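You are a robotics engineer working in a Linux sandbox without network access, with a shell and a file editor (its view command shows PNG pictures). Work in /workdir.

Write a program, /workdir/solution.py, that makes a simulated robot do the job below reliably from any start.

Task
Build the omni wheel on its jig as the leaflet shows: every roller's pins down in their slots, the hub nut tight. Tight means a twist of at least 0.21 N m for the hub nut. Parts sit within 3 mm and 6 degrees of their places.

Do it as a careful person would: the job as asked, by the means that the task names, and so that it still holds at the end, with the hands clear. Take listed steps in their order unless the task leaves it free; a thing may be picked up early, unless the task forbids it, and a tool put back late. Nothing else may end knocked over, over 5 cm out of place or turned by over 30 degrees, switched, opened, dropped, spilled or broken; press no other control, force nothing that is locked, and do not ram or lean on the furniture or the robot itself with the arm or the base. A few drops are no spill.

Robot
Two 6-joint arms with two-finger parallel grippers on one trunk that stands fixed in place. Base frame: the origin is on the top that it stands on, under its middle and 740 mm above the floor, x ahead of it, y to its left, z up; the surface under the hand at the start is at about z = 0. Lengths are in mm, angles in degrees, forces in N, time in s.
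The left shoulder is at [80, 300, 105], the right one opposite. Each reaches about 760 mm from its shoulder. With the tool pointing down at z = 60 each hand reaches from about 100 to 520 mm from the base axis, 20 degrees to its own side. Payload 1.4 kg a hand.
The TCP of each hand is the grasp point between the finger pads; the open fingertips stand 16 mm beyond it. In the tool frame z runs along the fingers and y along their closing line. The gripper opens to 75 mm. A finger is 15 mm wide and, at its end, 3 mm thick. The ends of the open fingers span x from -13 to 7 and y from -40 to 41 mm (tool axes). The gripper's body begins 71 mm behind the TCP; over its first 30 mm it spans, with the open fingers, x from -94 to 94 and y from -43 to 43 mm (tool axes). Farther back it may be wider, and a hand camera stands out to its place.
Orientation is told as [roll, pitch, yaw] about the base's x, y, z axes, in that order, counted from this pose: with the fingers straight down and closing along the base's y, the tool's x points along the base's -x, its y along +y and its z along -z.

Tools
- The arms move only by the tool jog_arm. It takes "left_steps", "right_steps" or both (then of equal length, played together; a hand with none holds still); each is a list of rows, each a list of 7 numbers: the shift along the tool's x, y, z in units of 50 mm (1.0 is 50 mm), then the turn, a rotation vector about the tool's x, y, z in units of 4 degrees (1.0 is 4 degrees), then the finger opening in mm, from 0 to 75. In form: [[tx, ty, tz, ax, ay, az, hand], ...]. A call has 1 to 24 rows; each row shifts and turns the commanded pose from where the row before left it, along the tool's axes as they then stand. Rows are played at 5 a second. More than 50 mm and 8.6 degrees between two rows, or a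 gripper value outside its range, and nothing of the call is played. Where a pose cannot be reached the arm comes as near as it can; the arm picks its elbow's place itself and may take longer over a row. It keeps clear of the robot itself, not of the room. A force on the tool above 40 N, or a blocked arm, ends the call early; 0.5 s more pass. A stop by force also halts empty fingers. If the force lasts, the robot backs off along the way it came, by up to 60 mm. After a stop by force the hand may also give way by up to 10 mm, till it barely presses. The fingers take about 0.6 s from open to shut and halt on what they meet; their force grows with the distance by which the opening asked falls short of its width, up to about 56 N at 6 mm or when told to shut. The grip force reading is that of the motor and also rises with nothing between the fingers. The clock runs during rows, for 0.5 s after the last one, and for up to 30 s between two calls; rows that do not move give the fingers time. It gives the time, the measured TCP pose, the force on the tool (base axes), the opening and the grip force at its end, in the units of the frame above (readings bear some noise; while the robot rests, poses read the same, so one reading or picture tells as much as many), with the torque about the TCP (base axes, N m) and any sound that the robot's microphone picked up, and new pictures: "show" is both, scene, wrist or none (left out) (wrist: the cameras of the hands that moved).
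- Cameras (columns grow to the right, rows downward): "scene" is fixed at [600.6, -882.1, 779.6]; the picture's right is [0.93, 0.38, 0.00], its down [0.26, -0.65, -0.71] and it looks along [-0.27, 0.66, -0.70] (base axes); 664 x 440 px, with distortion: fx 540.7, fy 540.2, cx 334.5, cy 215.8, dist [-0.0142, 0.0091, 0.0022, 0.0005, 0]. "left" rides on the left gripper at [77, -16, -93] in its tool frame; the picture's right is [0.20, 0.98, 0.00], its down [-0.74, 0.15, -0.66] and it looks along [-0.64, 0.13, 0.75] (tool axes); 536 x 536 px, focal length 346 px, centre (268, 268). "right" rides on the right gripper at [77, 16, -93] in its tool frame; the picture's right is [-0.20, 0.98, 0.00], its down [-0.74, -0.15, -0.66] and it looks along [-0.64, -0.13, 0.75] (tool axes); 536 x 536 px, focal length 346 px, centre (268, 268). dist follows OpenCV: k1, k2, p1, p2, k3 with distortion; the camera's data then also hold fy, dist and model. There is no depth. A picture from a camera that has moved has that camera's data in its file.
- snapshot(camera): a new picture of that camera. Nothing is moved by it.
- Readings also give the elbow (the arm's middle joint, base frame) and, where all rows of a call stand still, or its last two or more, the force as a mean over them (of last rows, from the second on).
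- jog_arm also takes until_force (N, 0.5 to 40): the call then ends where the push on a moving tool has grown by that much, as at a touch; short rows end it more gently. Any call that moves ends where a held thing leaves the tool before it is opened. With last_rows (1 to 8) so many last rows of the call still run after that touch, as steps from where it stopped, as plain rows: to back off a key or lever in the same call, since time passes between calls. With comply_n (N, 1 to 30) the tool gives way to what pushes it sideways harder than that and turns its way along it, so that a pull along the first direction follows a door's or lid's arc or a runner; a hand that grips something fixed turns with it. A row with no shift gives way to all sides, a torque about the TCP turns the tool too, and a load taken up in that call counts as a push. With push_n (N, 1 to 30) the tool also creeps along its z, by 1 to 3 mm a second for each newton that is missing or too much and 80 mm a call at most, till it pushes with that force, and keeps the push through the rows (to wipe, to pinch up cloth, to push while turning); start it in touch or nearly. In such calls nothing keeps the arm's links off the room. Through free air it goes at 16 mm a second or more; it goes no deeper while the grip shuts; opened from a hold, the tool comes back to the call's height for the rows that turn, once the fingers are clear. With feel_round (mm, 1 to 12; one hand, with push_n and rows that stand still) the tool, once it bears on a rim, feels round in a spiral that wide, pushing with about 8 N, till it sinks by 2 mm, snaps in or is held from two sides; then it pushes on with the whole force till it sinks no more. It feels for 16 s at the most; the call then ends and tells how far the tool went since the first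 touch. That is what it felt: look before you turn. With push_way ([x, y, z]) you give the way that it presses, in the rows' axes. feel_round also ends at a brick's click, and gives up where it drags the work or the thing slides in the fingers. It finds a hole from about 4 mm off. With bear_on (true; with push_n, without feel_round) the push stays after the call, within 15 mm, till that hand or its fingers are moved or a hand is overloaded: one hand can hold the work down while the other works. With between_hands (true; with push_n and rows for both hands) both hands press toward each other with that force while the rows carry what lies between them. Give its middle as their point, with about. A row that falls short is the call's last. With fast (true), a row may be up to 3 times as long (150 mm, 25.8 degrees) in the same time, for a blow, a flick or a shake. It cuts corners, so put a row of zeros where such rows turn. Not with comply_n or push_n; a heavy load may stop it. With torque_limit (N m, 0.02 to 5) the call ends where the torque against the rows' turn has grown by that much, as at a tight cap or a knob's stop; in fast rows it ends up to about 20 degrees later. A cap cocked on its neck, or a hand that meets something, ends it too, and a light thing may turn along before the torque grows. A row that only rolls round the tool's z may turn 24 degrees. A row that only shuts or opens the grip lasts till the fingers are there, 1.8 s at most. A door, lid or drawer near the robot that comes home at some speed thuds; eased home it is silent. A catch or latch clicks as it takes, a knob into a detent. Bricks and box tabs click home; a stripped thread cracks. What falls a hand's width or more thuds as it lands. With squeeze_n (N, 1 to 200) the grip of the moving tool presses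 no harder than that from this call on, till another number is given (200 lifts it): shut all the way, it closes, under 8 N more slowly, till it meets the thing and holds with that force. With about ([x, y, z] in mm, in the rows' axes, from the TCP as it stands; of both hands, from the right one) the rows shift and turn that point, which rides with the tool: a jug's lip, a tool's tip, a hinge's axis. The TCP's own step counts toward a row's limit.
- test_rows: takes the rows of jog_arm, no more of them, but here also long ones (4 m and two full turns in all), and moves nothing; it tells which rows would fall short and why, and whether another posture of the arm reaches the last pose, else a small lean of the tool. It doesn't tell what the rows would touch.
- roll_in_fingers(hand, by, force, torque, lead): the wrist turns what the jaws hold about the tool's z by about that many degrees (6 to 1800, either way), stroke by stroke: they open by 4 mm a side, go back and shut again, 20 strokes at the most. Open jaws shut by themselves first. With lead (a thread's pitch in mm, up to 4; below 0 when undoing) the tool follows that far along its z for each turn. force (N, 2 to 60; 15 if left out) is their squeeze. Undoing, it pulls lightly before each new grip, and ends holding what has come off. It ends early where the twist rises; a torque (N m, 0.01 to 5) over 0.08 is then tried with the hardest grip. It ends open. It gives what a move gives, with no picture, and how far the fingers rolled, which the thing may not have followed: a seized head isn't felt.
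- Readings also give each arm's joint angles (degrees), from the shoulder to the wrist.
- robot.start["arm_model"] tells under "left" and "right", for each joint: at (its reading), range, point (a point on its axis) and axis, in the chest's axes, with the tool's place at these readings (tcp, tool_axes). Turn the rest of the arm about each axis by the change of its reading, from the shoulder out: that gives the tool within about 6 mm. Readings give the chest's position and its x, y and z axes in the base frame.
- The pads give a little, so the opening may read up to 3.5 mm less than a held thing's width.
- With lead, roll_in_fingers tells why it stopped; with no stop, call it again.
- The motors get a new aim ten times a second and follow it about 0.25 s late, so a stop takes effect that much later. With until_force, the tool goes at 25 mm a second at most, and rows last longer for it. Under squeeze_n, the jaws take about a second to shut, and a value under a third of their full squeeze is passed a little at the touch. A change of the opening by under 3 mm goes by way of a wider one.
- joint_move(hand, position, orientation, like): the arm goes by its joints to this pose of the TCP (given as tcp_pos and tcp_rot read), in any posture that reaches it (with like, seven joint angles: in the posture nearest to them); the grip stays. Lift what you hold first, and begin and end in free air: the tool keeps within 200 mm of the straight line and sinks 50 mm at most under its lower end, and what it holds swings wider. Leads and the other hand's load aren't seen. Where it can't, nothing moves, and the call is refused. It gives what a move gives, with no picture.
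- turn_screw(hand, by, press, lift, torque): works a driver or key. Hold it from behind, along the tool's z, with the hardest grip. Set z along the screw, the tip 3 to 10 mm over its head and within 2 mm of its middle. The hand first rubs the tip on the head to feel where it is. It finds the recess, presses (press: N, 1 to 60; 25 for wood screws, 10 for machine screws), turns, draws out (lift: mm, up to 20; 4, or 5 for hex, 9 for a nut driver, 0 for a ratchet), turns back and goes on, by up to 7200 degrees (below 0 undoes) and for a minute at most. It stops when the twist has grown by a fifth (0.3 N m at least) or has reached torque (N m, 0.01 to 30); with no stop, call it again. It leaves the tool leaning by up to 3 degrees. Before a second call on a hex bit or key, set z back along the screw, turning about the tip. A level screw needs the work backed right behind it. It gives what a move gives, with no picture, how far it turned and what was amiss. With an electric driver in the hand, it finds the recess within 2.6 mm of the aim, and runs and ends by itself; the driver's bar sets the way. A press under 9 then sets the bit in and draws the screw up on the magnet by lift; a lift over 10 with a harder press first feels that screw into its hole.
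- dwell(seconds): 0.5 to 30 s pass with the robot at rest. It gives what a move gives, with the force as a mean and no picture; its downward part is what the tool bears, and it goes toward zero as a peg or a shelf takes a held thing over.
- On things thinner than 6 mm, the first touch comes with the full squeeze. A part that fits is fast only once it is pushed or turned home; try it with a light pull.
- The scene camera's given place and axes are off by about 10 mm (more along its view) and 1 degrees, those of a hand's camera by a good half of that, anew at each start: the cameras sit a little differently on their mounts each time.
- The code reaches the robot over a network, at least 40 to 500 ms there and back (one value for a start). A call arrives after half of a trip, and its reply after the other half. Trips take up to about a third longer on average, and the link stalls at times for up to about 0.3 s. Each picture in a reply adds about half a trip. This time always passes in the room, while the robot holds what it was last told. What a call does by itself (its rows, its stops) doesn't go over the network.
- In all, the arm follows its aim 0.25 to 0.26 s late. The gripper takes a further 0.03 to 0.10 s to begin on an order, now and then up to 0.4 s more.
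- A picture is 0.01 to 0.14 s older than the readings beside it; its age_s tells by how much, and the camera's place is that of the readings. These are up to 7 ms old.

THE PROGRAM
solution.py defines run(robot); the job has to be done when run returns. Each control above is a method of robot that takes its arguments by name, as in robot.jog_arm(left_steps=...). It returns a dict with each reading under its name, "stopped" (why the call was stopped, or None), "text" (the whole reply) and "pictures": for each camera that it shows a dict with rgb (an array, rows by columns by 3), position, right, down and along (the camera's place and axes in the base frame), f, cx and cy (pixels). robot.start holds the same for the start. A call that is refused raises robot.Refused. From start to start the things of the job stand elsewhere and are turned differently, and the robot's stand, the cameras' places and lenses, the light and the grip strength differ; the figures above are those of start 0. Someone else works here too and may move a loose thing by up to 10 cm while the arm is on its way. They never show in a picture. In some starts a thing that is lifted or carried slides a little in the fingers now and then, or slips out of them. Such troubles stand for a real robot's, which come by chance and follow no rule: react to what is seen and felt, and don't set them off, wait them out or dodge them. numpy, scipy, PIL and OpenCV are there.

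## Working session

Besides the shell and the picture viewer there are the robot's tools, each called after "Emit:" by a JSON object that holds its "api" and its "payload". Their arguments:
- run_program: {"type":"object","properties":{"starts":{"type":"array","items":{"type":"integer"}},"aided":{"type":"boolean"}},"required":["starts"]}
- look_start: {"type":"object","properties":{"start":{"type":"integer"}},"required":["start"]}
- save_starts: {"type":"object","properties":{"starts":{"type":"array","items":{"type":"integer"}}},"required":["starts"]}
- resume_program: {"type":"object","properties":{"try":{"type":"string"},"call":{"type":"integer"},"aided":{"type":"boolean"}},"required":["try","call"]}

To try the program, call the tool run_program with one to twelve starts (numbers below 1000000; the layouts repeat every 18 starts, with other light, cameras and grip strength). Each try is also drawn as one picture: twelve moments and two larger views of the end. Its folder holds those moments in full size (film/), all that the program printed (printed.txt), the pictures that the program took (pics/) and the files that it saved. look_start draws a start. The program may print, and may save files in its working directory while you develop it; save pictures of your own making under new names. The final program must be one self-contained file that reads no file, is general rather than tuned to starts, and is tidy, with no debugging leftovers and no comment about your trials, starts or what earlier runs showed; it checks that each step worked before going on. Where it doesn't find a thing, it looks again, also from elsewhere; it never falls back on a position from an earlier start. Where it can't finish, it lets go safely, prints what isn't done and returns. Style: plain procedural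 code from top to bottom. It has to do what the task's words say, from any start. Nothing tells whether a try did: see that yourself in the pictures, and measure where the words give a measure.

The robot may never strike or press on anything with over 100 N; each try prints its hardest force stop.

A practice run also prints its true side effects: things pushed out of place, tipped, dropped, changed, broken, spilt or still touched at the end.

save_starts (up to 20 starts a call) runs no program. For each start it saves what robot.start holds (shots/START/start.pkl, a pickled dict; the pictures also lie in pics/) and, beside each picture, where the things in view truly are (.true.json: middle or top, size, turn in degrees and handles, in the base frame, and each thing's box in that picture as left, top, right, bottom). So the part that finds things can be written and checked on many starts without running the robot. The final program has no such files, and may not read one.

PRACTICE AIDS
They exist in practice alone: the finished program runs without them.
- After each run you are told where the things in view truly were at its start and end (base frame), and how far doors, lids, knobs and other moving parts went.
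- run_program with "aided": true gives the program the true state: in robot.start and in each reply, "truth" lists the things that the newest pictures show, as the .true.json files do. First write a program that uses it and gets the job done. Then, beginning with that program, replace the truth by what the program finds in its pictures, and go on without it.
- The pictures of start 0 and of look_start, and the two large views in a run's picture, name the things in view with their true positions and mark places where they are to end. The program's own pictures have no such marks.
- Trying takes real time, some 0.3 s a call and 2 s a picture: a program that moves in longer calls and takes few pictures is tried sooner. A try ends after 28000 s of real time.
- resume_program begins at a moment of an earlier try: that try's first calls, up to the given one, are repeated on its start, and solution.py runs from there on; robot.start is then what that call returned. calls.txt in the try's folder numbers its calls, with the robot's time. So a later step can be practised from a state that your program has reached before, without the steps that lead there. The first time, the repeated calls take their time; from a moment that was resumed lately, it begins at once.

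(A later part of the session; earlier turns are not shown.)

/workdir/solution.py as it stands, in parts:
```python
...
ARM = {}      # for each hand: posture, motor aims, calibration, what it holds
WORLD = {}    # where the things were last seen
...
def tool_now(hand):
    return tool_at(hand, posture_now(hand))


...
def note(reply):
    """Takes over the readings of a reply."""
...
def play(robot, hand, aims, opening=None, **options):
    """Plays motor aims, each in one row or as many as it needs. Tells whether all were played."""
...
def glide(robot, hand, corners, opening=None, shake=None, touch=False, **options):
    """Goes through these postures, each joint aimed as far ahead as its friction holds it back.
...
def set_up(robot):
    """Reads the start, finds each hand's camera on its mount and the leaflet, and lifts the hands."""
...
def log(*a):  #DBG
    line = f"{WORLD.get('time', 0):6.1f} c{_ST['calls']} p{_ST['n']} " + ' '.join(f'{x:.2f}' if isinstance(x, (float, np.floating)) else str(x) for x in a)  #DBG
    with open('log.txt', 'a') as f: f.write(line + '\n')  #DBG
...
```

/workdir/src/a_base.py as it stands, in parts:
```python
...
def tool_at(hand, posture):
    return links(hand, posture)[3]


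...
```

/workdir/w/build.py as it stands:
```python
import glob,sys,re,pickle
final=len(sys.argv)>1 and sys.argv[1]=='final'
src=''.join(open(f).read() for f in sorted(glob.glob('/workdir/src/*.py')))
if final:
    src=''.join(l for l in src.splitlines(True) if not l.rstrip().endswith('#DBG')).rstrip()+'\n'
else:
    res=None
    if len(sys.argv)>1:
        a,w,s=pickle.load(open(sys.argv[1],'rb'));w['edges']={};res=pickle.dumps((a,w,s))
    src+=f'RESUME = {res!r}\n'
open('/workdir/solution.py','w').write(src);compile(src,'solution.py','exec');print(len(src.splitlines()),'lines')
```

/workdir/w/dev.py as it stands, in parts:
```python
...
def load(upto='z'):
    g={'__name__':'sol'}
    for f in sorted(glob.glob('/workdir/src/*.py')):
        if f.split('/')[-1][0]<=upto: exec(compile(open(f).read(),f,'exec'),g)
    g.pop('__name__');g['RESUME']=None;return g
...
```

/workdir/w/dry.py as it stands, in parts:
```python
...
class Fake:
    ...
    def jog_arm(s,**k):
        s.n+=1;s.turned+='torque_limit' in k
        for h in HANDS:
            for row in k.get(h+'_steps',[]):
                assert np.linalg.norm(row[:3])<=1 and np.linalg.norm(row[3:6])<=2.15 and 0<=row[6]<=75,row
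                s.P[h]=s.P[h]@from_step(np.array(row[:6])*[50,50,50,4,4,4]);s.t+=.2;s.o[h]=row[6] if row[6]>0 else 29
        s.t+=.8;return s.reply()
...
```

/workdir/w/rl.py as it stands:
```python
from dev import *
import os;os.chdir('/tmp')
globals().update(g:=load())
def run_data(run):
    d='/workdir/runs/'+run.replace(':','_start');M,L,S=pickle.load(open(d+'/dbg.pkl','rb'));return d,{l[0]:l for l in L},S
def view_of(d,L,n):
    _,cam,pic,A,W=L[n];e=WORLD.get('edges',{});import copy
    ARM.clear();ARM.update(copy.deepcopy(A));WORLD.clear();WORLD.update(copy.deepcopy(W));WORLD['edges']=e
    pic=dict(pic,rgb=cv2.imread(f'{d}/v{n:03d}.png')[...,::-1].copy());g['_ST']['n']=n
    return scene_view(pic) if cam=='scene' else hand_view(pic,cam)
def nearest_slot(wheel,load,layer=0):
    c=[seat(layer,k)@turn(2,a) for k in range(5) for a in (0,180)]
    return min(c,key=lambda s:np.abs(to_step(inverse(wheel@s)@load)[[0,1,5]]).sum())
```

View /workdir/w/a.png

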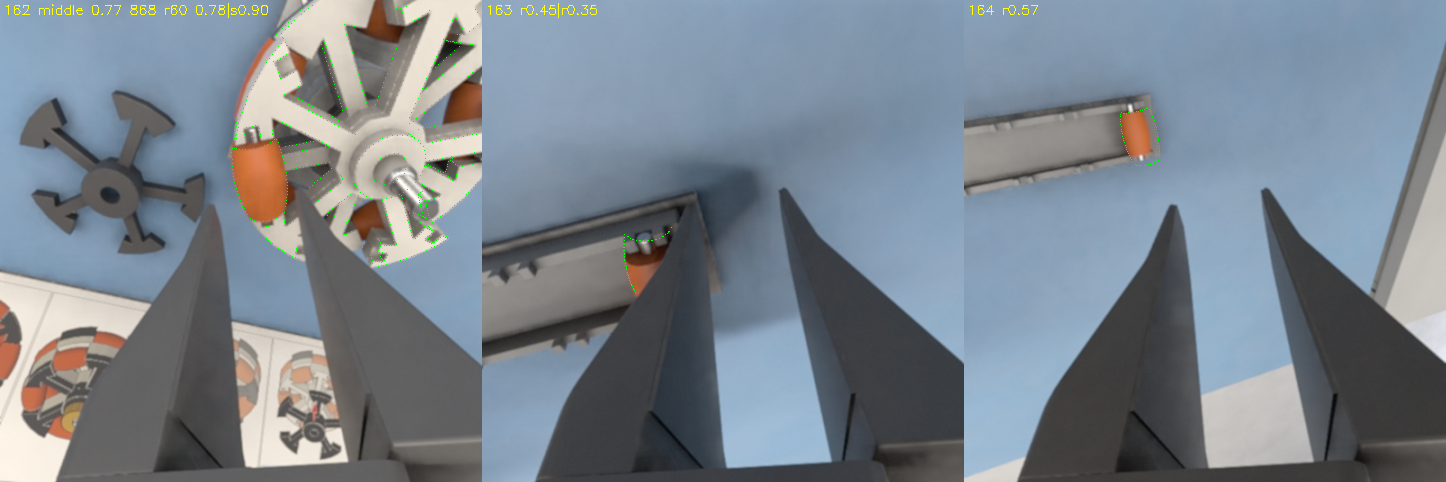

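```bash
cd /workdir/w; cat > t41.py <<'E'
from t32 import *
import glob
n=0
for d in sorted(glob.glob('/workdir/runs/01[456]_start*')):
    M,L,S=pickle.load(open(d+'/dbg.pkl','rb'));c=0
    for h,before,prev,goal,got,sh,touch in M:
        n+=1
        if np.abs(goal-got)[:4].max()>1.9 and not touch and c<4:
            c+=1;print(d[-11:],h[0],'from',prev.round(),'goal',goal.round(),'err',got-goal,'tcp',(tool_at(h,got)-tool_at(h,goal))[:3,3].round())
print(n)
E
python3 t41.py | sed 's/\.0\b//g' | cut -c1-190
```

```text
/015_start1 r from [ 24  11  88  83  -5 -65] goal [-130  -19  111   81   -0  -81] err [ 2 -0.6 -0  0.7  0.3  1.8] tcp [ 7 -1  2]
015_start11 r from [30 39 56 82 -1 54] goal [30 40 53 85 -1 54] err [-0  0.2 -0.6 -2.1 -0 -0] tcp [9 5 1]
015_start11 r from [ 31  39  56  83  -1 -52] goal [ 31  39  53  85  -1 -52] err [-0.1 -0.2 -0.4 -2.3 -0 -0.1] tcp [10  5  2]
015_start12 r from [ 12 -23 140  60  -1   5] goal [ 12 -26 143  57  -1   5] err [ 0.8  8 -7.6  6.8 -0.1 -0] tcp [ 3  3 16]
015_start12 r from [ 12 -24 144  55  -1   5] goal [ 12 -27 148  50  -1   5] err [  0.5   8.4 -12.6  13.7  -0.2  -0.1] tcp [-0  2 37]
015_start15 l from [-70 -18 110  78   2   2] goal [-69  40  62  78   2  44] err [ 0.1 -1.3  2.1 -0.9  0.1  0] tcp [-1  4  0]
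/015_start2 l from [-34   3  92  75  -2  50] goal [ 24  55  35  81   0 -90] err [-0 -0.3 -0.6 -5.8  0.2 -0.2] tcp [24 10 11]
/015_start3 l from [ 0 53 43 46 11 19] goal [-0 56 40 46 11 19] err [ 0.1  0.2 -1.9  0.9  0.1  0.1] tcp [2 1 8]
/015_start3 l from [-0 58 35 48 11 19] goal [ 0 56 37 48 12 19] err [-0.1  1.1 -3  0.9  0.2 -0] tcp [ 5 -2  6]
/015_start3 l from [-3 56 40 38  2  5] goal [-3 54 43 37  2  5] err [ 0.1  0.8 -2.2  0.3  0.1 -0] tcp [5 1 6]
/015_start3 l from [-34 -12 112  31  -6  -5] goal [-34 -10 112  31  -6  -5] err [ 0.3  1.4 -2.9  2.3  0.3  0.1] tcp [ 4 -1  6]
/015_start5 r from [-140  -28  110   78    0    0] goal [-140  -18  110   78    0    0] err [ 12.9 -30.9 -12.3  11 -19.8   0.6] tcp [133  14 122]
/015_start5 r from [-127  -49   98   89  -20    1] goal [-140  -18  110   78    0  -80] err [  9.9 -28.4 -12.8  10.1 -20.7  69.1] tcp [170  -2 115]
/015_start5 r from [-130  -46   97   88  -21  -11] goal [-140  -28   90   68    0    0] err [  8.4 -16.9   6.3  21.1 -21.2 -13.4] tcp [154  44 -33]
/015_start5 r from [-132  -45   96   89  -21  -13] goal [-140  -28   90   68    0  -80] err [-3 -5.1 -2.6  9.7  3.8  3] tcp [30 53  6]
/015_start9 r from [ 54 -14 133  63   0  -1] goal [ 54 -13 135  61   0  -1] err [ 0 -0.6 -2.6  3.5 -0.1  0.1] tcp [-0  0 13]
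/015_start9 r from [ 54 -13 136  59   0  -1] goal [ 54 -12 138  56   0  -1] err [ 0 -2.3 -5.7  8.5 -0.1  0.1] tcp [-1 -1 32]
/015_start9 r from [ 54 -14 133  65   0  -1] goal [ 54  -3 133  61   0  -1] err [  0 -11.4   0   3.7  -0.1   0.1] tcp [-2 -2 29]
/015_start9 r from [ 40 -11 136  58   0 -14] goal [ 40 -10 138  56   0 -14] err [ 0.4 -1.7 -4.5  6.9  0.1 -0.1] tcp [-1 -0 25]
016_start21 l from [ -6  55  29  66  -3 105] goal [ -7  36  68  39  -4 105] err [ 0.1  2.5 -0.7  0.9  0.1 -0.2] tcp [  0   0 -22]
016_start21 l from [ -7  55  27  67  -3 104] goal [ -7  36  68  39  -4 105] err [-0.1  2.5 -2.1  1.8  0.2 -0.1] tcp [  2  -1 -15]
016_start21 l from [ -6  54  29  66  -3 104] goal [-26  20  75  71  -2 103] err [ 0  1.1 -2  0.9 -0.1 -0.1] tcp [ 4 -1  2]
016_start21 l from [-26  21  73  72  -2 102] goal [-32  53  25  81  -2 104] err [-0 -0.8 -0.2 -8.4 -0.4  0] tcp [ 26 -15  26]
016_start22 l from [-84  57  39  83   0 106] goal [-84  58  34  86   0 106] err [ 0 -1  2.5 -1.1  0  0] tcp [-0  3 -2]
016_start23 l from [-27  71  29  29  -8  -6] goal [-27  71  29  29  -8  -5] err [-0.2  1.9 -4.4  2.1 -0.1  0.1] tcp [ 2 -3  4]
016_start23 l from [-27  73  25  31  -8  -5] goal [-27  73  25  32  -9  -5] err [ 0.1  3.5 -6.8  4  0.2  0.1] tcp [ 0  1 -3]
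016_start23 l from [-27  76  18  36  -9  -5] goal [-27  76  18  36  -9  -5] err [-0 -0.9  2.5 -1.6 -0.2  0.2] tcp [ 0  0 -3]
016_start23 r from [24 67 33 27 -5 -5] goal [24 69 33 22 -6 -4] err [-0.1  1.9 -5  2.4 -0.1 -0.2] tcp [4 1 7]
016_start25 l from [-31  16  69  76  -1   6] goal [-31  22  69  76  -1   6] err [ 0 -3  0.1 -0.4  0.1 -0.2] tcp [-2  1 19]
016_start25 l from [ 29  -6  90  80 -11 -32] goal [ 60 -18 111  79  -1   6] err [-156   50.8  -36  -12.6   -6  -39.6] tcp [-129 -557  -93]
016_start25 l from [ 32 -11  88  72  12 -53] goal [ 60 -18 111  79  -1 -74] err [-156   50.8  -36  -12.6   -6   40.4] tcp [-185 -561  -97]
016_start25 l from [ 14 -37  86  74  -7 -47] goal [ 50 -18 111  79  -1   6] err [-146   50.8  -36  -12.6   -6  -39.6] tcp [-155 -540  -93]
016_start26 l from [-10 -18 110  78  -0  -0] goal [-75  48  34  82   2 -67] err [ 0.1 -1.1  1.9 -0.7  0.1  0.2] tcp [-0  3  0]
016_start26 r from [ 14  14  81  85   0 105] goal [ 14  15  78  87   0 105] err [ 0  0.2 -0.5 -2.4  0.3  0] tcp [12  2  2]
016_start26 r from [ 23  21  69  79   1 -58] goal [-17  61  25  86   1 109] err [  0.1   0.8   5.6 -16.1  -0.2   0] tcp [ 46 -13 -19]
016_start26 r from [-17  62  31  69   1 109] goal [-19  35  54  70  -2 101] err [ 0.1  2.7 -1.9  2.4  0.1  0.1] tcp [ -1   1 -16]
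016_start28 l from [-31   3  85  61   2   6] goal [-31  12  85  61   2   6] err [-47.4  -9.2   6.1   3.8  -2.7  -4.6] tcp [-251 -127   18]
016_start29 r from [30 39 56 82 -3 52] goal [30 39 53 85 -3 52] err [ 0 -0.2 -0.3 -2.3 -0  0.1] tcp [9 5 2]
016_start29 l from [-60  51  36  73  -3   3] goal [-60  53  29  78  -3   3] err [-0.2  1.2 -3.3  1.8  0  0.1] tcp [-1 -2  4]
016_start29 r from [19  7 94 66 -3 92] goal [ 11  55  35  85  -1 -82] err [ 0  0.5  0.4 -7.2 -0  0.2] tcp [28  6 -3]
016_start30 l from [ 20 -18 111  78  -0   0] goal [ -69   54   28   82    2 -102] err [ 0  2 -2.6  1.2  0.2 -0] tcp [ 0 -2 -6]
016_start30 r from [21 16 58 83  0  8] goal [21 29 58 83  0  8] err [  5.6 -12.2   6  -5.4  -1.7  -6.1] tcp [-27  29  52]
016_start30 l from [-70  56  40  61  10 -79] goal [-70  58  39  60  10 -79] err [ 0.1  1.2 -2.1  1  0.1 -0.1] tcp [ 1 -2 -1]
016_start30 l from [ -67   31   68   59   18 -100] goal [-44  50  39  74   6 -89] err [-0.1  0.9 -2.3  1.3  0.1  0] tcp [ 0 -2  3]
016_start31 r from [ -4  58  38  73  -6 -46] goal [ -4  58  40  71  -6 -45] err [-0  0.8 -1.9  1.1  0.1  0] tcp [ 2 -0  2]
016_start33 r from [47  5 98 77 -0 61] goal [ 13  56  25  83  -2 102] err [-0.1  2.7 -3.6  1.2  0.1 -0.1] tcp [ 4 -0 -7]
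016_start33 l from [-44  16  79  76   0  85] goal [-62  50  44  83   6  51] err [-0.2 -1.6  2.4 -1.3 -0.3 -0.2] tcp [-2  2  2]
016_start33 r from [ 19  50  37  66 -14 -83] goal [ 39  47  41  75  -6 -16] err [-0.2  0.6 -2.1  1.2 -0.3 -0.1] tcp [2 0 5]
6038
```

```bash
cd /workdir/w; cat > t42.py <<'E'
from t32 import *
import glob
for d in sorted(glob.glob('/workdir/runs/01[56]_start*')):
    M,L,S=pickle.load(open(d+'/dbg.pkl','rb'));c=0
    for i,(h,before,prev,goal,got,sh,touch) in enumerate(M):
        e=got-goal
        if e[3]<-1.5 and np.abs(e[:3]).max()<6 and not touch and goal[3]>78:
            l=[l for l in L if l[1]==h and np.allclose(l[3][h]['motors'],got,atol=.05)]
            print(d[-11:],h[0],'goal',goal.round(),'e4',e[3].round(1),'tcp',tool_at(h,got)[:3,3].round(),*( [l[0][0],l[0][3][h]['force'],l[0][3][h]['torque'],l[0][3][h]['held'] is not None] if l else []),'next',(M[i+1][4]-M[i+1][3]) if i+1<len(M) else '')
G=np.array([np.r_[m[3],m[4][3]-m[3][3]] for d in sorted(glob.glob('/workdir/runs/01[56]_start*')) for m in pickle.load(open(d+'/dbg.pkl','rb'))[0] if m[3][3]>80 and not m[6] and np.abs(m[3]-m[4])[:3].max()<6])
for lo in range(80,90,1):
    g=G[(G[:,3]>=lo)&(G[:,3]<lo+1)]
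    if len(g): print(lo,len(g),np.percentile(g[:,6],[0,5,50]))
E
python3 t42.py | sed 's/\.0\b//g' | cut -c1-190
```

```text
015_start11 r goal [ 61  52  37  86  -1 -66] e4 -1.6 tcp [323 105  87] 71 [-1.1 -1.7 -1.3] [0.1 0 0] False next [-0.1 -0.5  1 -0.4  0 -0.2]
015_start11 r goal [30 40 53 85 -1 54] e4 -2.1 tcp [414 -53 116] 104 [-1.5 -1.3 -0.5] [ 0 -0.1 -0] False next [ 0.1 -0.1  0.3  0.2  0.2  0.2]
015_start11 r goal [ 31  39  53  85  -1 -52] e4 -2.3 tcp [ 443 -105  119] 119 [-2.7 -1.5 -0.8] [ 0 -0.1 -0] False next [-0.1 -0.1  0.5  0.1  0.2 -0.2]
/015_start2 l goal [ 24  55  35  81   0 -90] e4 -5.8 tcp [576 481  90] 121 [-1.8 -0.7 -1] [ 0.1 -0.2 -0] False next [-0  0.8  0.3  0.3  0 -0.2]
/015_start3 l goal [-38  39  55  85  -3 -29] e4 -3.2 tcp [381  39 113] 109 [-1.3  0.7 -0.7] [-0.1 -0.1  0] False next [-0.1  0.5 -0.2 -0.1 -0 -0.4]
/015_start3 l goal [-25  38  56  87  -0 -87] e4 -5.6 tcp [449  69 117] 119 [-0.3  0.8 -0.9] [-0 -0.2  0] False next [-0.1 -0.3  0.4  0.1 -0.2 -0.3]
016_start21 l goal [-32  53  25  81  -2 104] e4 -8.4 tcp [582  36 185] 65 [-2  1.7 -1.8] [-0.2 -0.2  0] False next [ 0.5  0.4  0.1 -0.1  0.5  0.5]
016_start21 l goal [-78  56  33  86  -1 112] e4 -2.1 tcp [ 217 -208   80] 77 [ 0 -1.5 -0.2] [-0  0 -0] False next [ 0.3 -0.3  0.2 -0.9 -0  0]
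016_start21 l goal [-42  41  56  85 -11  72] e4 -3.3 tcp [434  63 111] 162 [-1.2  2.1 -0.8] [-0.1 -0.1 -0] False next [-0.1  0.4 -0.1 -0.1 -0.2 -0.2]
016_start26 r goal [ 14  15  78  87   0 105] e4 -2.4 tcp [ 396 -172  169] next [-0.2 -0.4 -0  0.3 -0.1  0.3]
016_start26 r goal [-17  61  25  86   1 109] e4 -16.1 tcp [ 634 -434   56] 163 [-9.3  2.7 -4.4] [-0.1 -0.4  0] False next [ 0.1  2.7 -1.9  2.4  0.1  0.1]
016_start29 r goal [30 39 53 85 -3 52] e4 -2.3 tcp [410 -50 120] 118 [-0.8  0.2 -0.5] [ 0 -0.1  0] False next [-0.2 -0.2 -0  0.6 -0.2 -0.1]
016_start29 r goal [ 11  55  35  85  -1 -82] e4 -7.2 tcp [ 582 -237   73] 168 [ 1.7  0 -0.6] [ 0.1 -0.2  0] False next [-0 -0.3  0.6 -0.1 -0.1  0]
80 177 [-0.8 -0.6 -0]
81 145 [-8.4 -0.6 -0]
82 97 [-1.4 -0.7 -0]
83 88 [-1.5 -0.6 -0.1]
84 38 [-2.3 -0.9 -0.1]
85 39 [-16.1  -3.7  -0.2]
86 22 [-5.6 -1.1 -0.2]
87 7 [-2.4 -1.8 -0.3]
```

```bash
cd /workdir; python3 w/build.py; cat >> solution.py <<'E'

def run(robot):
    set_up(robot)
    h='right'
    glide(robot,'left',[np.array([60,-18,110,78,0,0.])])
    for a,b in (([23,11,69,79,1,-58],[-17,45,25.2,85.5,1,109]),([19,0,94,66,-3,92],[11,42,35,85,-1,-82]),([-26,10,73,72,-2,102],[-32,45,25,81,-2,104])):
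        a,b=np.array(a,float),np.array(b,float)
        glide(robot,h,[a]);t=WORLD['time']
        glide(robot,h,[b]);print('fast',round(WORLD['time']-t,1),ARM[h]['motors']-b,ARM[h]['force'],ARM[h]['torque'])
        for _ in range(3):
            r=robot.dwell(seconds=0.5);note(r);print('   ',ARM[h]['motors']-b,ARM[h]['force'],ARM[h]['torque'],r['right_joint angles'])
        glide(robot,h,[a])
        for f in np.linspace(0,1,7)[1:]:
            q=a+(b-a)*f;t=WORLD['time'];play(robot,h,[q]);print('  step',round(WORLD['time']-t,1),q,ARM[h]['motors']-q)
E
```

```text
2058 lines
```

Emit:
{"api": "run_program", "payload": {"starts": [26]}}

```text
start 26: the program ran to its end; ended at 87 s after 44 calls; force stops 0; side effects: none; picture: runs/017_start26/film.png
truly, at the start (base frame, mm): middle spoke plate middle [288.0, -33.0, 16.0], turned 55.0 degrees; cover plate middle [527.0, -196.0, 10.0], turned 144.0 degrees; roller middle [117.0, -51.0, 16.0], turned -75.0 degrees; roller middle [129.0, -96.0, 16.0], turned -75.0 degrees; roller middle [141.0, -140.0, 16.0], turned -75.0 degrees; roller middle [153.0, -185.0, 16.0], turned -75.0 degrees; roller middle [166.0, -229.0, 16.0], turned -75.0 degrees; roller middle [447.0, -304.0, 16.0], turned -40.0 degrees; roller middle [483.0, -333.0, 16.0], turned -40.0 degrees; roller middle [518.0, -362.0, 16.0], turned -40.0 degrees; roller middle [554.0, -392.0, 16.0], turned -40.0 degrees; roller middle [589.0, -421.0, 16.0], turned -40.0 degrees; hub nut middle [344.0, -316.0, 8.0], turned 124.0 degrees; wheel hub middle [381.0, -183.0, 72.0], turned -45.0 degrees; roller holder middle [518.0, -362.0, 9.0], turned -40.0 degrees; roller holder middle [141.0, -140.0, 9.0], turned -75.0 degrees
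truly, at the end (base frame, mm): middle spoke plate middle [288.0, -33.0, 16.0], turned 55.0 degrees; cover plate middle [527.0, -196.0, 10.0], turned 144.0 degrees; roller middle [117.0, -51.0, 16.0], turned -75.0 degrees; roller middle [129.0, -96.0, 16.0], turned -75.0 degrees; roller middle [141.0, -140.0, 16.0], turned -75.0 degrees; roller middle [153.0, -185.0, 16.0], turned -75.0 degrees; roller middle [166.0, -229.0, 16.0], turned -75.0 degrees; roller middle [447.0, -304.0, 16.0], turned -40.0 degrees; roller middle [483.0, -333.0, 16.0], turned -40.0 degrees; roller middle [518.0, -362.0, 16.0], turned -40.0 degrees; roller middle [554.0, -392.0, 16.0], turned -40.0 degrees; roller middle [589.0, -421.0, 16.0], turned -40.0 degrees; hub nut middle [344.0, -316.0, 8.0], turned 124.0 degrees; roller holder middle [518.0, -362.0, 9.0], turned -40.0 degrees; wheel hub middle [381.0, -183.0, 72.0], turned -45.0 degrees
.0]
    [  0.0  -0.6   2.6 -12.6  -0.0   0.0] [-6.0  1.7 -6.2] [-0.1 -0.4 -0.1] [-17.0, 44.5, 0.0, 27.7, 73.0, 91.0, 109.0]
    [  0.0  -0.6   2.6 -12.6  -0.0   0.0] [-6.9  1.4 -5.8] [-0.1 -0.4  0.0] [-17.0, 44.5, 0.0, 27.7, 73.0, 91.0, 109.0]
  step 1.5 [ 16.3  16.7  61.7  80.1   1.0 -30.2] [ 0.3 -0.3  0.1 -0.1 -0.3 -0.4]
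  step 1.6 [ 9.7 22.3 54.4 81.2  1.0 -2.3] [ 0.2 -0.8  0.9 -0.6 -0.4 -0.5]
  step 1.9 [ 3.0 28.0 47.1 82.2  1.0 25.5] [ 0.4 -0.4 -0.0 -0.3 -0.2 -0.2]
  step 1.6 [-3.7 33.7 39.8 83.3  1.0 53.3] [ 0.5 -0.7  0.5 -3.2 -0.0 -0.3]
  step 1.5 [-10.3  39.3  32.5  84.4   1.0  81.2] [ 0.2 -0.6  0.4 -6.7 -0.1 -0.5]
  step 1.6 [-17.0  45.0  25.2  85.5   1.0 109.0] [  0.4  -0.5  -0.1 -12.8  -0.1  -0.2]
fast 6.5 [ 0.0  0.4 -0.5 -6.8 -0.1 -0.1] [1.4 0.7 0.2] [ 0.1 -0.2 -0.1]
    [ 0.1  0.4 -0.5 -6.8 -0.1 -0.0] [ 1.3  0.8 -0.7] [ 0.1 -0.2  0.0] [11.1, 42.4, 0.0, 34.5, 78.2, 88.9, -82.0]
    [ 0.1  0.5 -0.6 -6.7 -0.1 -0.0] [ 0.3  0.5 -0.4] [ 0.0 -0.2 -0.0] [11.1, 42.4, 0.0, 34.5, 78.2, 88.9, -82.0]
    [ 0.1  0.5 -0.6 -6.7 -0.1 -0.0] [-0.1  0.6  0.1] [ 0.1 -0.2  0.0] [11.1, 42.4, 0.0, 34.5, 78.2, 88.9, -82.0]
  step 1.4 [17.7  7.0 84.2 69.2 -2.7 63.0] [ 0.3 -0.6  0.7 -0.1 -0.3  0.4]
  step 1.3 [16.3 14.0 74.3 72.3 -2.3 34.0] [ 0.3 -0.8  1.0 -0.5 -0.3  0.3]
  step 1.4 [15.0 21.0 64.5 75.5 -2.0  5.0] [ 0.4 -0.7  0.7 -0.3 -0.2  0.5]
  step 1.4 [ 13.7  28.0  54.7  78.7  -1.7 -24.0] [ 0.4 -0.5  0.6 -0.1 -0.3  0.5]
  step 1.3 [ 12.3  35.0  44.8  81.8  -1.3 -53.0] [ 0.5 -1.2  1.8 -0.9 -0.3  0.6]
  step 1.4 [ 11.0  42.0  35.0  85.0  -1.0 -82.0] [ 0.5 -1.4  2.1 -6.3 -0.3  0.7]
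fast 2.6 [ 0.0 -1.0  2.5 -5.5  0.3 -0.1] [-2.5  2.0 -1.6] [-0.1 -0.1  0.0]
    [ 0.0 -1.0  2.9 -5.6  0.2 -0.0] [-1.7  1.0 -1.7] [-0.0 -0.1  0.0] [-32.0, 44.0, 0.0, 27.8, 75.4, 88.2, 104.0]
    [ 0.0 -1.0  2.3 -5.6  0.2 -0.0] [-2.2  1.7 -1.7] [-0.1 -0.2  0.0] [-32.0, 44.0, 0.0, 27.3, 75.4, 88.2, 104.0]
    [ 0.0 -1.0  2.3 -5.6  0.2 -0.0] [-1.1  1.6 -0.4] [-0.1 -0.1  0.0] [-32.0, 44.0, 0.0, 27.3, 75.4, 88.2, 104.0]
  step 0.7 [-27.0  15.8  65.0  73.5  -2.0 102.3] [ 0.3 -0.9  1.0 -0.5 -0.0 -0.2]
  step 0.8 [-28.0  21.7  57.0  75.0  -2.0 102.7] [ 0.3 -1.1  1.6 -0.8  0.0 -0.4]
  step 0.9 [-29.0  27.5  49.0  76.5  -2.0 103.0] [ 0.3 -1.1  1.3 -0.7  0.1 -0.2]
  step 0.8 [-30.0  33.3  41.0  78.0  -2.0 103.3] [ 0.3 -1.4  2.9 -1.9  0.1 -0.3]
  step 0.8 [-31.0  39.2  33.0  79.5  -2.0 103.7] [ 0.1 -1.4  2.2 -1.5  0.0 -0.6]
  step 0.8 [-32.0  45.0  25.0  81.0  -2.0 104.0] [ 0.3 -2.8  5.3 -4.1  0.1 -0.4]
```

```bash
cd /workdir; python3 w/build.py; cat >> solution.py <<'E'

def run(robot):
    set_up(robot)
    h='right'
    glide(robot,'left',[np.array([60,-18,110,78,0,0.])])
    def go(*q):
        q=np.array(q,float);t=WORLD['time'];ok=play(robot,h,[q,q,q]);log(ok,round(WORLD['time']-t,1),q,ARM[h]['motors']-q,ARM[h]['force'],ARM[h]['torque']*10,(tool_now(h)-tool_at(h,q))[:3,3])
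    go(-17,20,60,70,0,109)
    for w in (60,70,75,80,85,87): go(-17,40,25,w,0,109)
    r=robot.jog_arm(right_steps=[[0,0,0,0,0,0,75]]*3);log(r['text'])
    for e in (30,35,45,60): go(-17,40-(e-25)/2,e,85,0,109)
    for r in (109,80,50,0,-50,-80,-109): go(-17,40,25,85,0,r)
    for s in (30,20,0,50): go(-17,s,25,85,0,-109)
    for e in (30,35,45,60): go(-17,40-(e-25)/2,e,85,0,-109)
    go(-17,40,25,85,0,-109)
    for a in (0,13,30): go(a,40,25,85,0,-109)
E
```

```text
2058 lines
```

Emit:
{"api": "run_program", "payload": {"starts": [26]}}

```text
start 26: the program ran to its end; ended at 59 s after 34 calls; force stops 0; side effects: none; picture: runs/018_start26/film.png
truly, at the start (base frame, mm): middle spoke plate middle [288.0, -33.0, 16.0], turned 55.0 degrees; cover plate middle [527.0, -196.0, 10.0], turned 144.0 degrees; roller middle [117.0, -51.0, 16.0], turned -75.0 degrees; roller middle [129.0, -96.0, 16.0], turned -75.0 degrees; roller middle [141.0, -140.0, 16.0], turned -75.0 degrees; roller middle [153.0, -185.0, 16.0], turned -75.0 degrees; roller middle [166.0, -229.0, 16.0], turned -75.0 degrees; roller middle [447.0, -304.0, 16.0], turned -40.0 degrees; roller middle [483.0, -333.0, 16.0], turned -40.0 degrees; roller middle [518.0, -362.0, 16.0], turned -40.0 degrees; roller middle [554.0, -392.0, 16.0], turned -40.0 degrees; roller middle [589.0, -421.0, 16.0], turned -40.0 degrees; hub nut middle [344.0, -316.0, 8.0], turned 124.0 degrees; wheel hub middle [381.0, -183.0, 72.0], turned -45.0 degrees; roller holder middle [518.0, -362.0, 9.0], turned -40.0 degrees; roller holder middle [141.0, -140.0, 9.0], turned -75.0 degrees
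truly, at the end (base frame, mm): middle spoke plate middle [288.0, -33.0, 16.0], turned 55.0 degrees; cover plate middle [527.0, -196.0, 10.0], turned 144.0 degrees; roller middle [117.0, -51.0, 16.0], turned -75.0 degrees; roller middle [129.0, -96.0, 16.0], turned -75.0 degrees; roller middle [141.0, -140.0, 16.0], turned -75.0 degrees; roller middle [153.0, -185.0, 16.0], turned -75.0 degrees; roller middle [447.0, -304.0, 16.0], turned -40.0 degrees; roller middle [483.0, -333.0, 16.0], turned -40.0 degrees; roller middle [518.0, -362.0, 16.0], turned -40.0 degrees; roller middle [554.0, -392.0, 16.0], turned -40.0 degrees; roller middle [589.0, -421.0, 16.0], turned -40.0 degrees; hub nut middle [344.0, -316.0, 8.0], turned 124.0 degrees; leaflet middle [625.0, -1.0, 133.0], turned -43.0 degrees; wheel hub middle [381.0, -183.0, 72.0], turned -45.0 degrees; roller holder middle [518.0, -362.0, 9.0], turned -40.0 degrees
```

```bash
cd /workdir; cat runs/018_start26/log.txt | sed 's/\.0\b//g' | cut -c1-400
```

```text
   6.6 c0 p0 STOP stopped in row 8 (left hand): the arm was blocked; the commanded pose is now the measured one [] 75.00 [-0.1  1.2 -0.6]
  10.9 c0 p0 True 4.30 [-17  20  60  70   0 109] [ 0.1 -1.1  1.6  0.1 -0.3 -0.5] [-1.7  0.8 -1.4] [0.1 0.1 0.1] [-5.6  3.7 -1.7]
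  12.7 c0 p0 True 1.80 [-17  40  25  60   0 109] [ 0.1 -1.8  1.8 -1.9 -0.4 -0] [-3.1  0.8 -1] [ 0.1 -0.6  0.3] [-2.2  2.8 12.6]
  14.1 c0 p0 True 1.40 [-17  40  25  70   0 109] [ 0.1 -1.2  1.2 -0.5 -0 -0] [-2.9  0.7 -1.7] [-0.1 -0.1 -0.2] [-2.5  1.8  4.8]
  15.2 c0 p0 True 1.10 [-17  40  25  75   0 109] [ 0.1  0.4  0.5 -0.2 -0 -0.1] [ 1.5 -0.7  1.2] [ 0  0.2 -0.3] [ 1.8  0.4 -6.4]
  16.4 c0 p0 True 1.20 [-17  40  25  80   0 109] [ 0 -1.7  1.9 -5.2  0 -0.1] [-2.4  0 -3] [-0.4 -1.6  0.1] [ 9.9 -2.9 18.1]
  17.5 c0 p0 True 1.10 [-17  40  25  85   0 109] [ 0.1 -1  0.6 -9.5  0.1 -0.1] [-0.9  1.4 -2.7] [-0.8 -2.8  0] [26.8 -7.6 29.2]
  18.7 c0 p0 True 1.20 [-17  40  25  87   0 109] [  0.1  -0.8   0.6 -12.2   0.1  -0.1] [-3.1  0.3 -2.7] [-0.9 -3.5  0.2] [ 36 -10.4  35.1]
  18.7 c0 p0 time: 19.9
left_tcp_pos: [237.7, 386.4, 173.9]
left_tcp_rot: [-0.6, -12, 31.7]
left_wrist_force: [-1.2, 1.1, -0.8]
left_mean force: [-0.52, 0.33, 0.17]
left_torque: [0.03, -0.02, 0]
left_opening: 75
left_finger_force: 0.1
left_joint angles: [-26.6, -16.4, 0, 106.5, 77.9, 90.4, 4.9]
left_elbow: [13, 273.4, 358.4]
right_tcp_pos: [597.8, -420.6, 294.4]
right_tcp_rot: [38.9, 12.1, -121.6]
right_wrist_force: [-1.8, 0.6, -2.2]
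right_mean force: [-1.87, 0.65, -2.44]
right_torque: [-0.12, -0.39, -0.01]
right_opening: 75.1
right_finger_force: 0.1
right_joint angles: [-16.9, 39.3, 0, 25.5, 74.9, 90.1, 108.9]
right_elbow: [237.2, -353.9, 309.5]
right joints allow a turn about the tool's z of: [0, 0]
chest position: [-0.1, 0.3, 105]
chest axes: [[1, 0, 0], [0, 1, 0], [0, 0, 1]]
stops so far: 1
  21 c0 p0 True 2.30 [-17  37.5  30  85   0 109] [ 0.1  0.9 -1.4 -7.3  0.1 -0.1] [ 2.3 -0.9  1.2] [-0.9 -2.4 -0.1] [28 -7.8 17.2]
  22.2 c0 p0 True 1.20 [-17  35  35  85   0 109] [ 0  0.5 -0.5 -5.5  0.1 -0.1] [ 2.4 -0.6 -0.1] [-0.6 -1.8  0.2] [20.7 -6.5 10.4]
  23.5 c0 p0 True 1.30 [-17  30  45  85   0 109] [ 0  0.4 -0.3 -3.3  0.1 -0.1] [1.3 0 1.5] [-0.5 -0.7 -0.2] [13.3 -4.3  4.2]
  24.9 c0 p0 True 1.40 [-17  22.5  60  85   0 109] [-0  0.8 -0.4 -1.6  0.2 -0.2] [ 0.5 -0.2  1] [-0.1 -0.2 -0.3] [ 8.1 -3.1 -1.9]
  26.7 c0 p0 True 1.80 [-17  40  25  85   0 109] [ 0.1 -2.2  2.6 -9.2 -0  0.1] [-3.4  0.7 -2.3] [-0.7 -2.4 -0.1] [21.6 -5.7 28.4]
  28.4 c0 p0 True 1.70 [-17  40  25  85   0  80] [ 0.1 -0.2  1.8 -9 -0  0.4] [-0.3  1.1 -1.4] [-0.7 -2.6  0] [29.1 -8 11.8]
  30.2 c0 p0 True 1.80 [-17  40  25  85   0  50] [  0.1   1.1   0.4 -12.2   0   0.3] [-5.4  1.7 -5.9] [-1.1 -4.8 -0.1] [ 45.8 -13.1  13.5]
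  32.5 c0 p0 True 2.30 [-17  40  25  85   0   0] [ 0.1 -0.6  2.7 -8.3  0  0.3] [ 1 -0.8  0.2] [-0.8 -1.9 -0.1] [27.1 -7.2  5.2]
  34.9 c0 p0 True 2.40 [-17  40  25  85   0 -50] [ 0.1 -0.5  2.7 -8.3  0  0.3] [ 0.5  0 -0.5] [-0.8 -1.9  0] [26.4 -7.1  4.7]
  36.6 c0 p0 True 1.70 [-17  40  25  85   0 -80] [ 0 -0.4  2.3 -8.5  0  0.4] [ 1.5 -1.1  0] [-0.5 -2.3 -0.5] [25.9 -7.8  8.6]
  38.4 c0 p0 True 1.80 [ -17   40   25   85    0 -109] [ 0.1 -1.2  1.7 -9.4  0  0.6] [-1.7  0.6 -2.3] [-0.9 -2.5  0.3] [25.3 -7 24.6]
  40 c0 p0 True 1.60 [ -17   30   25   85    0 -109] [ 0  0.2 -0.3 -6.6 -0.1  0.2] [ 1.3 -1.2  0.8] [-0.3 -2  0] [19.3 -5.5 19.7]
  41.5 c0 p0 True 1.50 [ -17   20   25   85    0 -109] [-0  0.4  0.2 -3.5 -0.2  0.2] [ 3 -0.8  2.2] [-0.3 -1.2  0] [10.8 -2.8  7.5]
  43.5 c0 p0 True 2.00 [ -17    0   25   85    0 -109] [ 0.1  1 -1.8  2.1 -0.2  0.2] [-0.1 -0.5  0.9] [ 0.3  0.8 -0.2] [-0.1  1.2 -4.6]
  46.6 c0 p0 True 3.10 [ -17   50   25   85    0 -109] [  0.2  -2.3   3.5 -11.3   0.4   0.2] [-3.9  0.7 -2.9] [-1.4 -3.2  0.1] [31.5 -8.8 23.7]
  48.2 c0 p0 True 1.60 [ -17   37.5   30   85    0 -109] [ 0.1 -0.4  2.1 -6.4  0.1  0.2] [ 2.1 -0.9  0.9] [-0.3 -1.6  0] [18.6 -5  5.7]
  49.4 c0 p0 True 1.20 [ -17   35   35   85    0 -109] [ 0.1  0.4  0.5 -5.3  0.1  0.2] [ 1.6 -0.6  0.3] [-0.4 -1.3  0] [18.8 -5.2  5]
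  50.8 c0 p0 True 1.40 [ -17   30   45   85    0 -109] [ 0.1 -0.1  0.8 -3.2  0.1  0.1] [ 2.8 -1  1.7] [ 0.2 -0.8  0.3] [10.2 -2.6  1.9]
  52.2 c0 p0 True 1.40 [ -17   22.5   60   85    0 -109] [ 0  0.5  0.2 -1.5  0.2  0.1] [ 1.3 -0.5 -0.3] [-0.4 -0.5 -0.1] [ 5.9 -2.4 -2.7]
  54 c0 p0 True 1.80 [ -17   40   25   85    0 -109] [ 0.1 -2.4  3.6 -8.3  0  0.2] [-2.5  0.9 -2.6] [-0.6 -2.2 -0.3] [17.9 -4.5 20.8]
  55.7 c0 p0 True 1.70 [   0   40   25   85    0 -109] [-0.1 -1.8  3.1 -8.6  0  0.3] [-0.1  0.7  0.2] [ 0.2 -2 -0.4] [21.3 -1.2 18.9]
  57.3 c0 p0 True 1.60 [  13   40   25   85    0 -109] [ 0 -1.5  2.6 -8.8  0.1  0.5] [-2.2 -0.6 -1.2] [ 0.8 -2.5 -0.1] [22.5  4.8 20.7]
  59 c0 p0 True 1.70 [  30   40   25   85    0 -109] [ 0 -0.5  0.5 -7.7  0.1  0.5] [0.8 0.1 0] [ 1.4 -1.6  0.3] [20.6 11.5 21.1]
```

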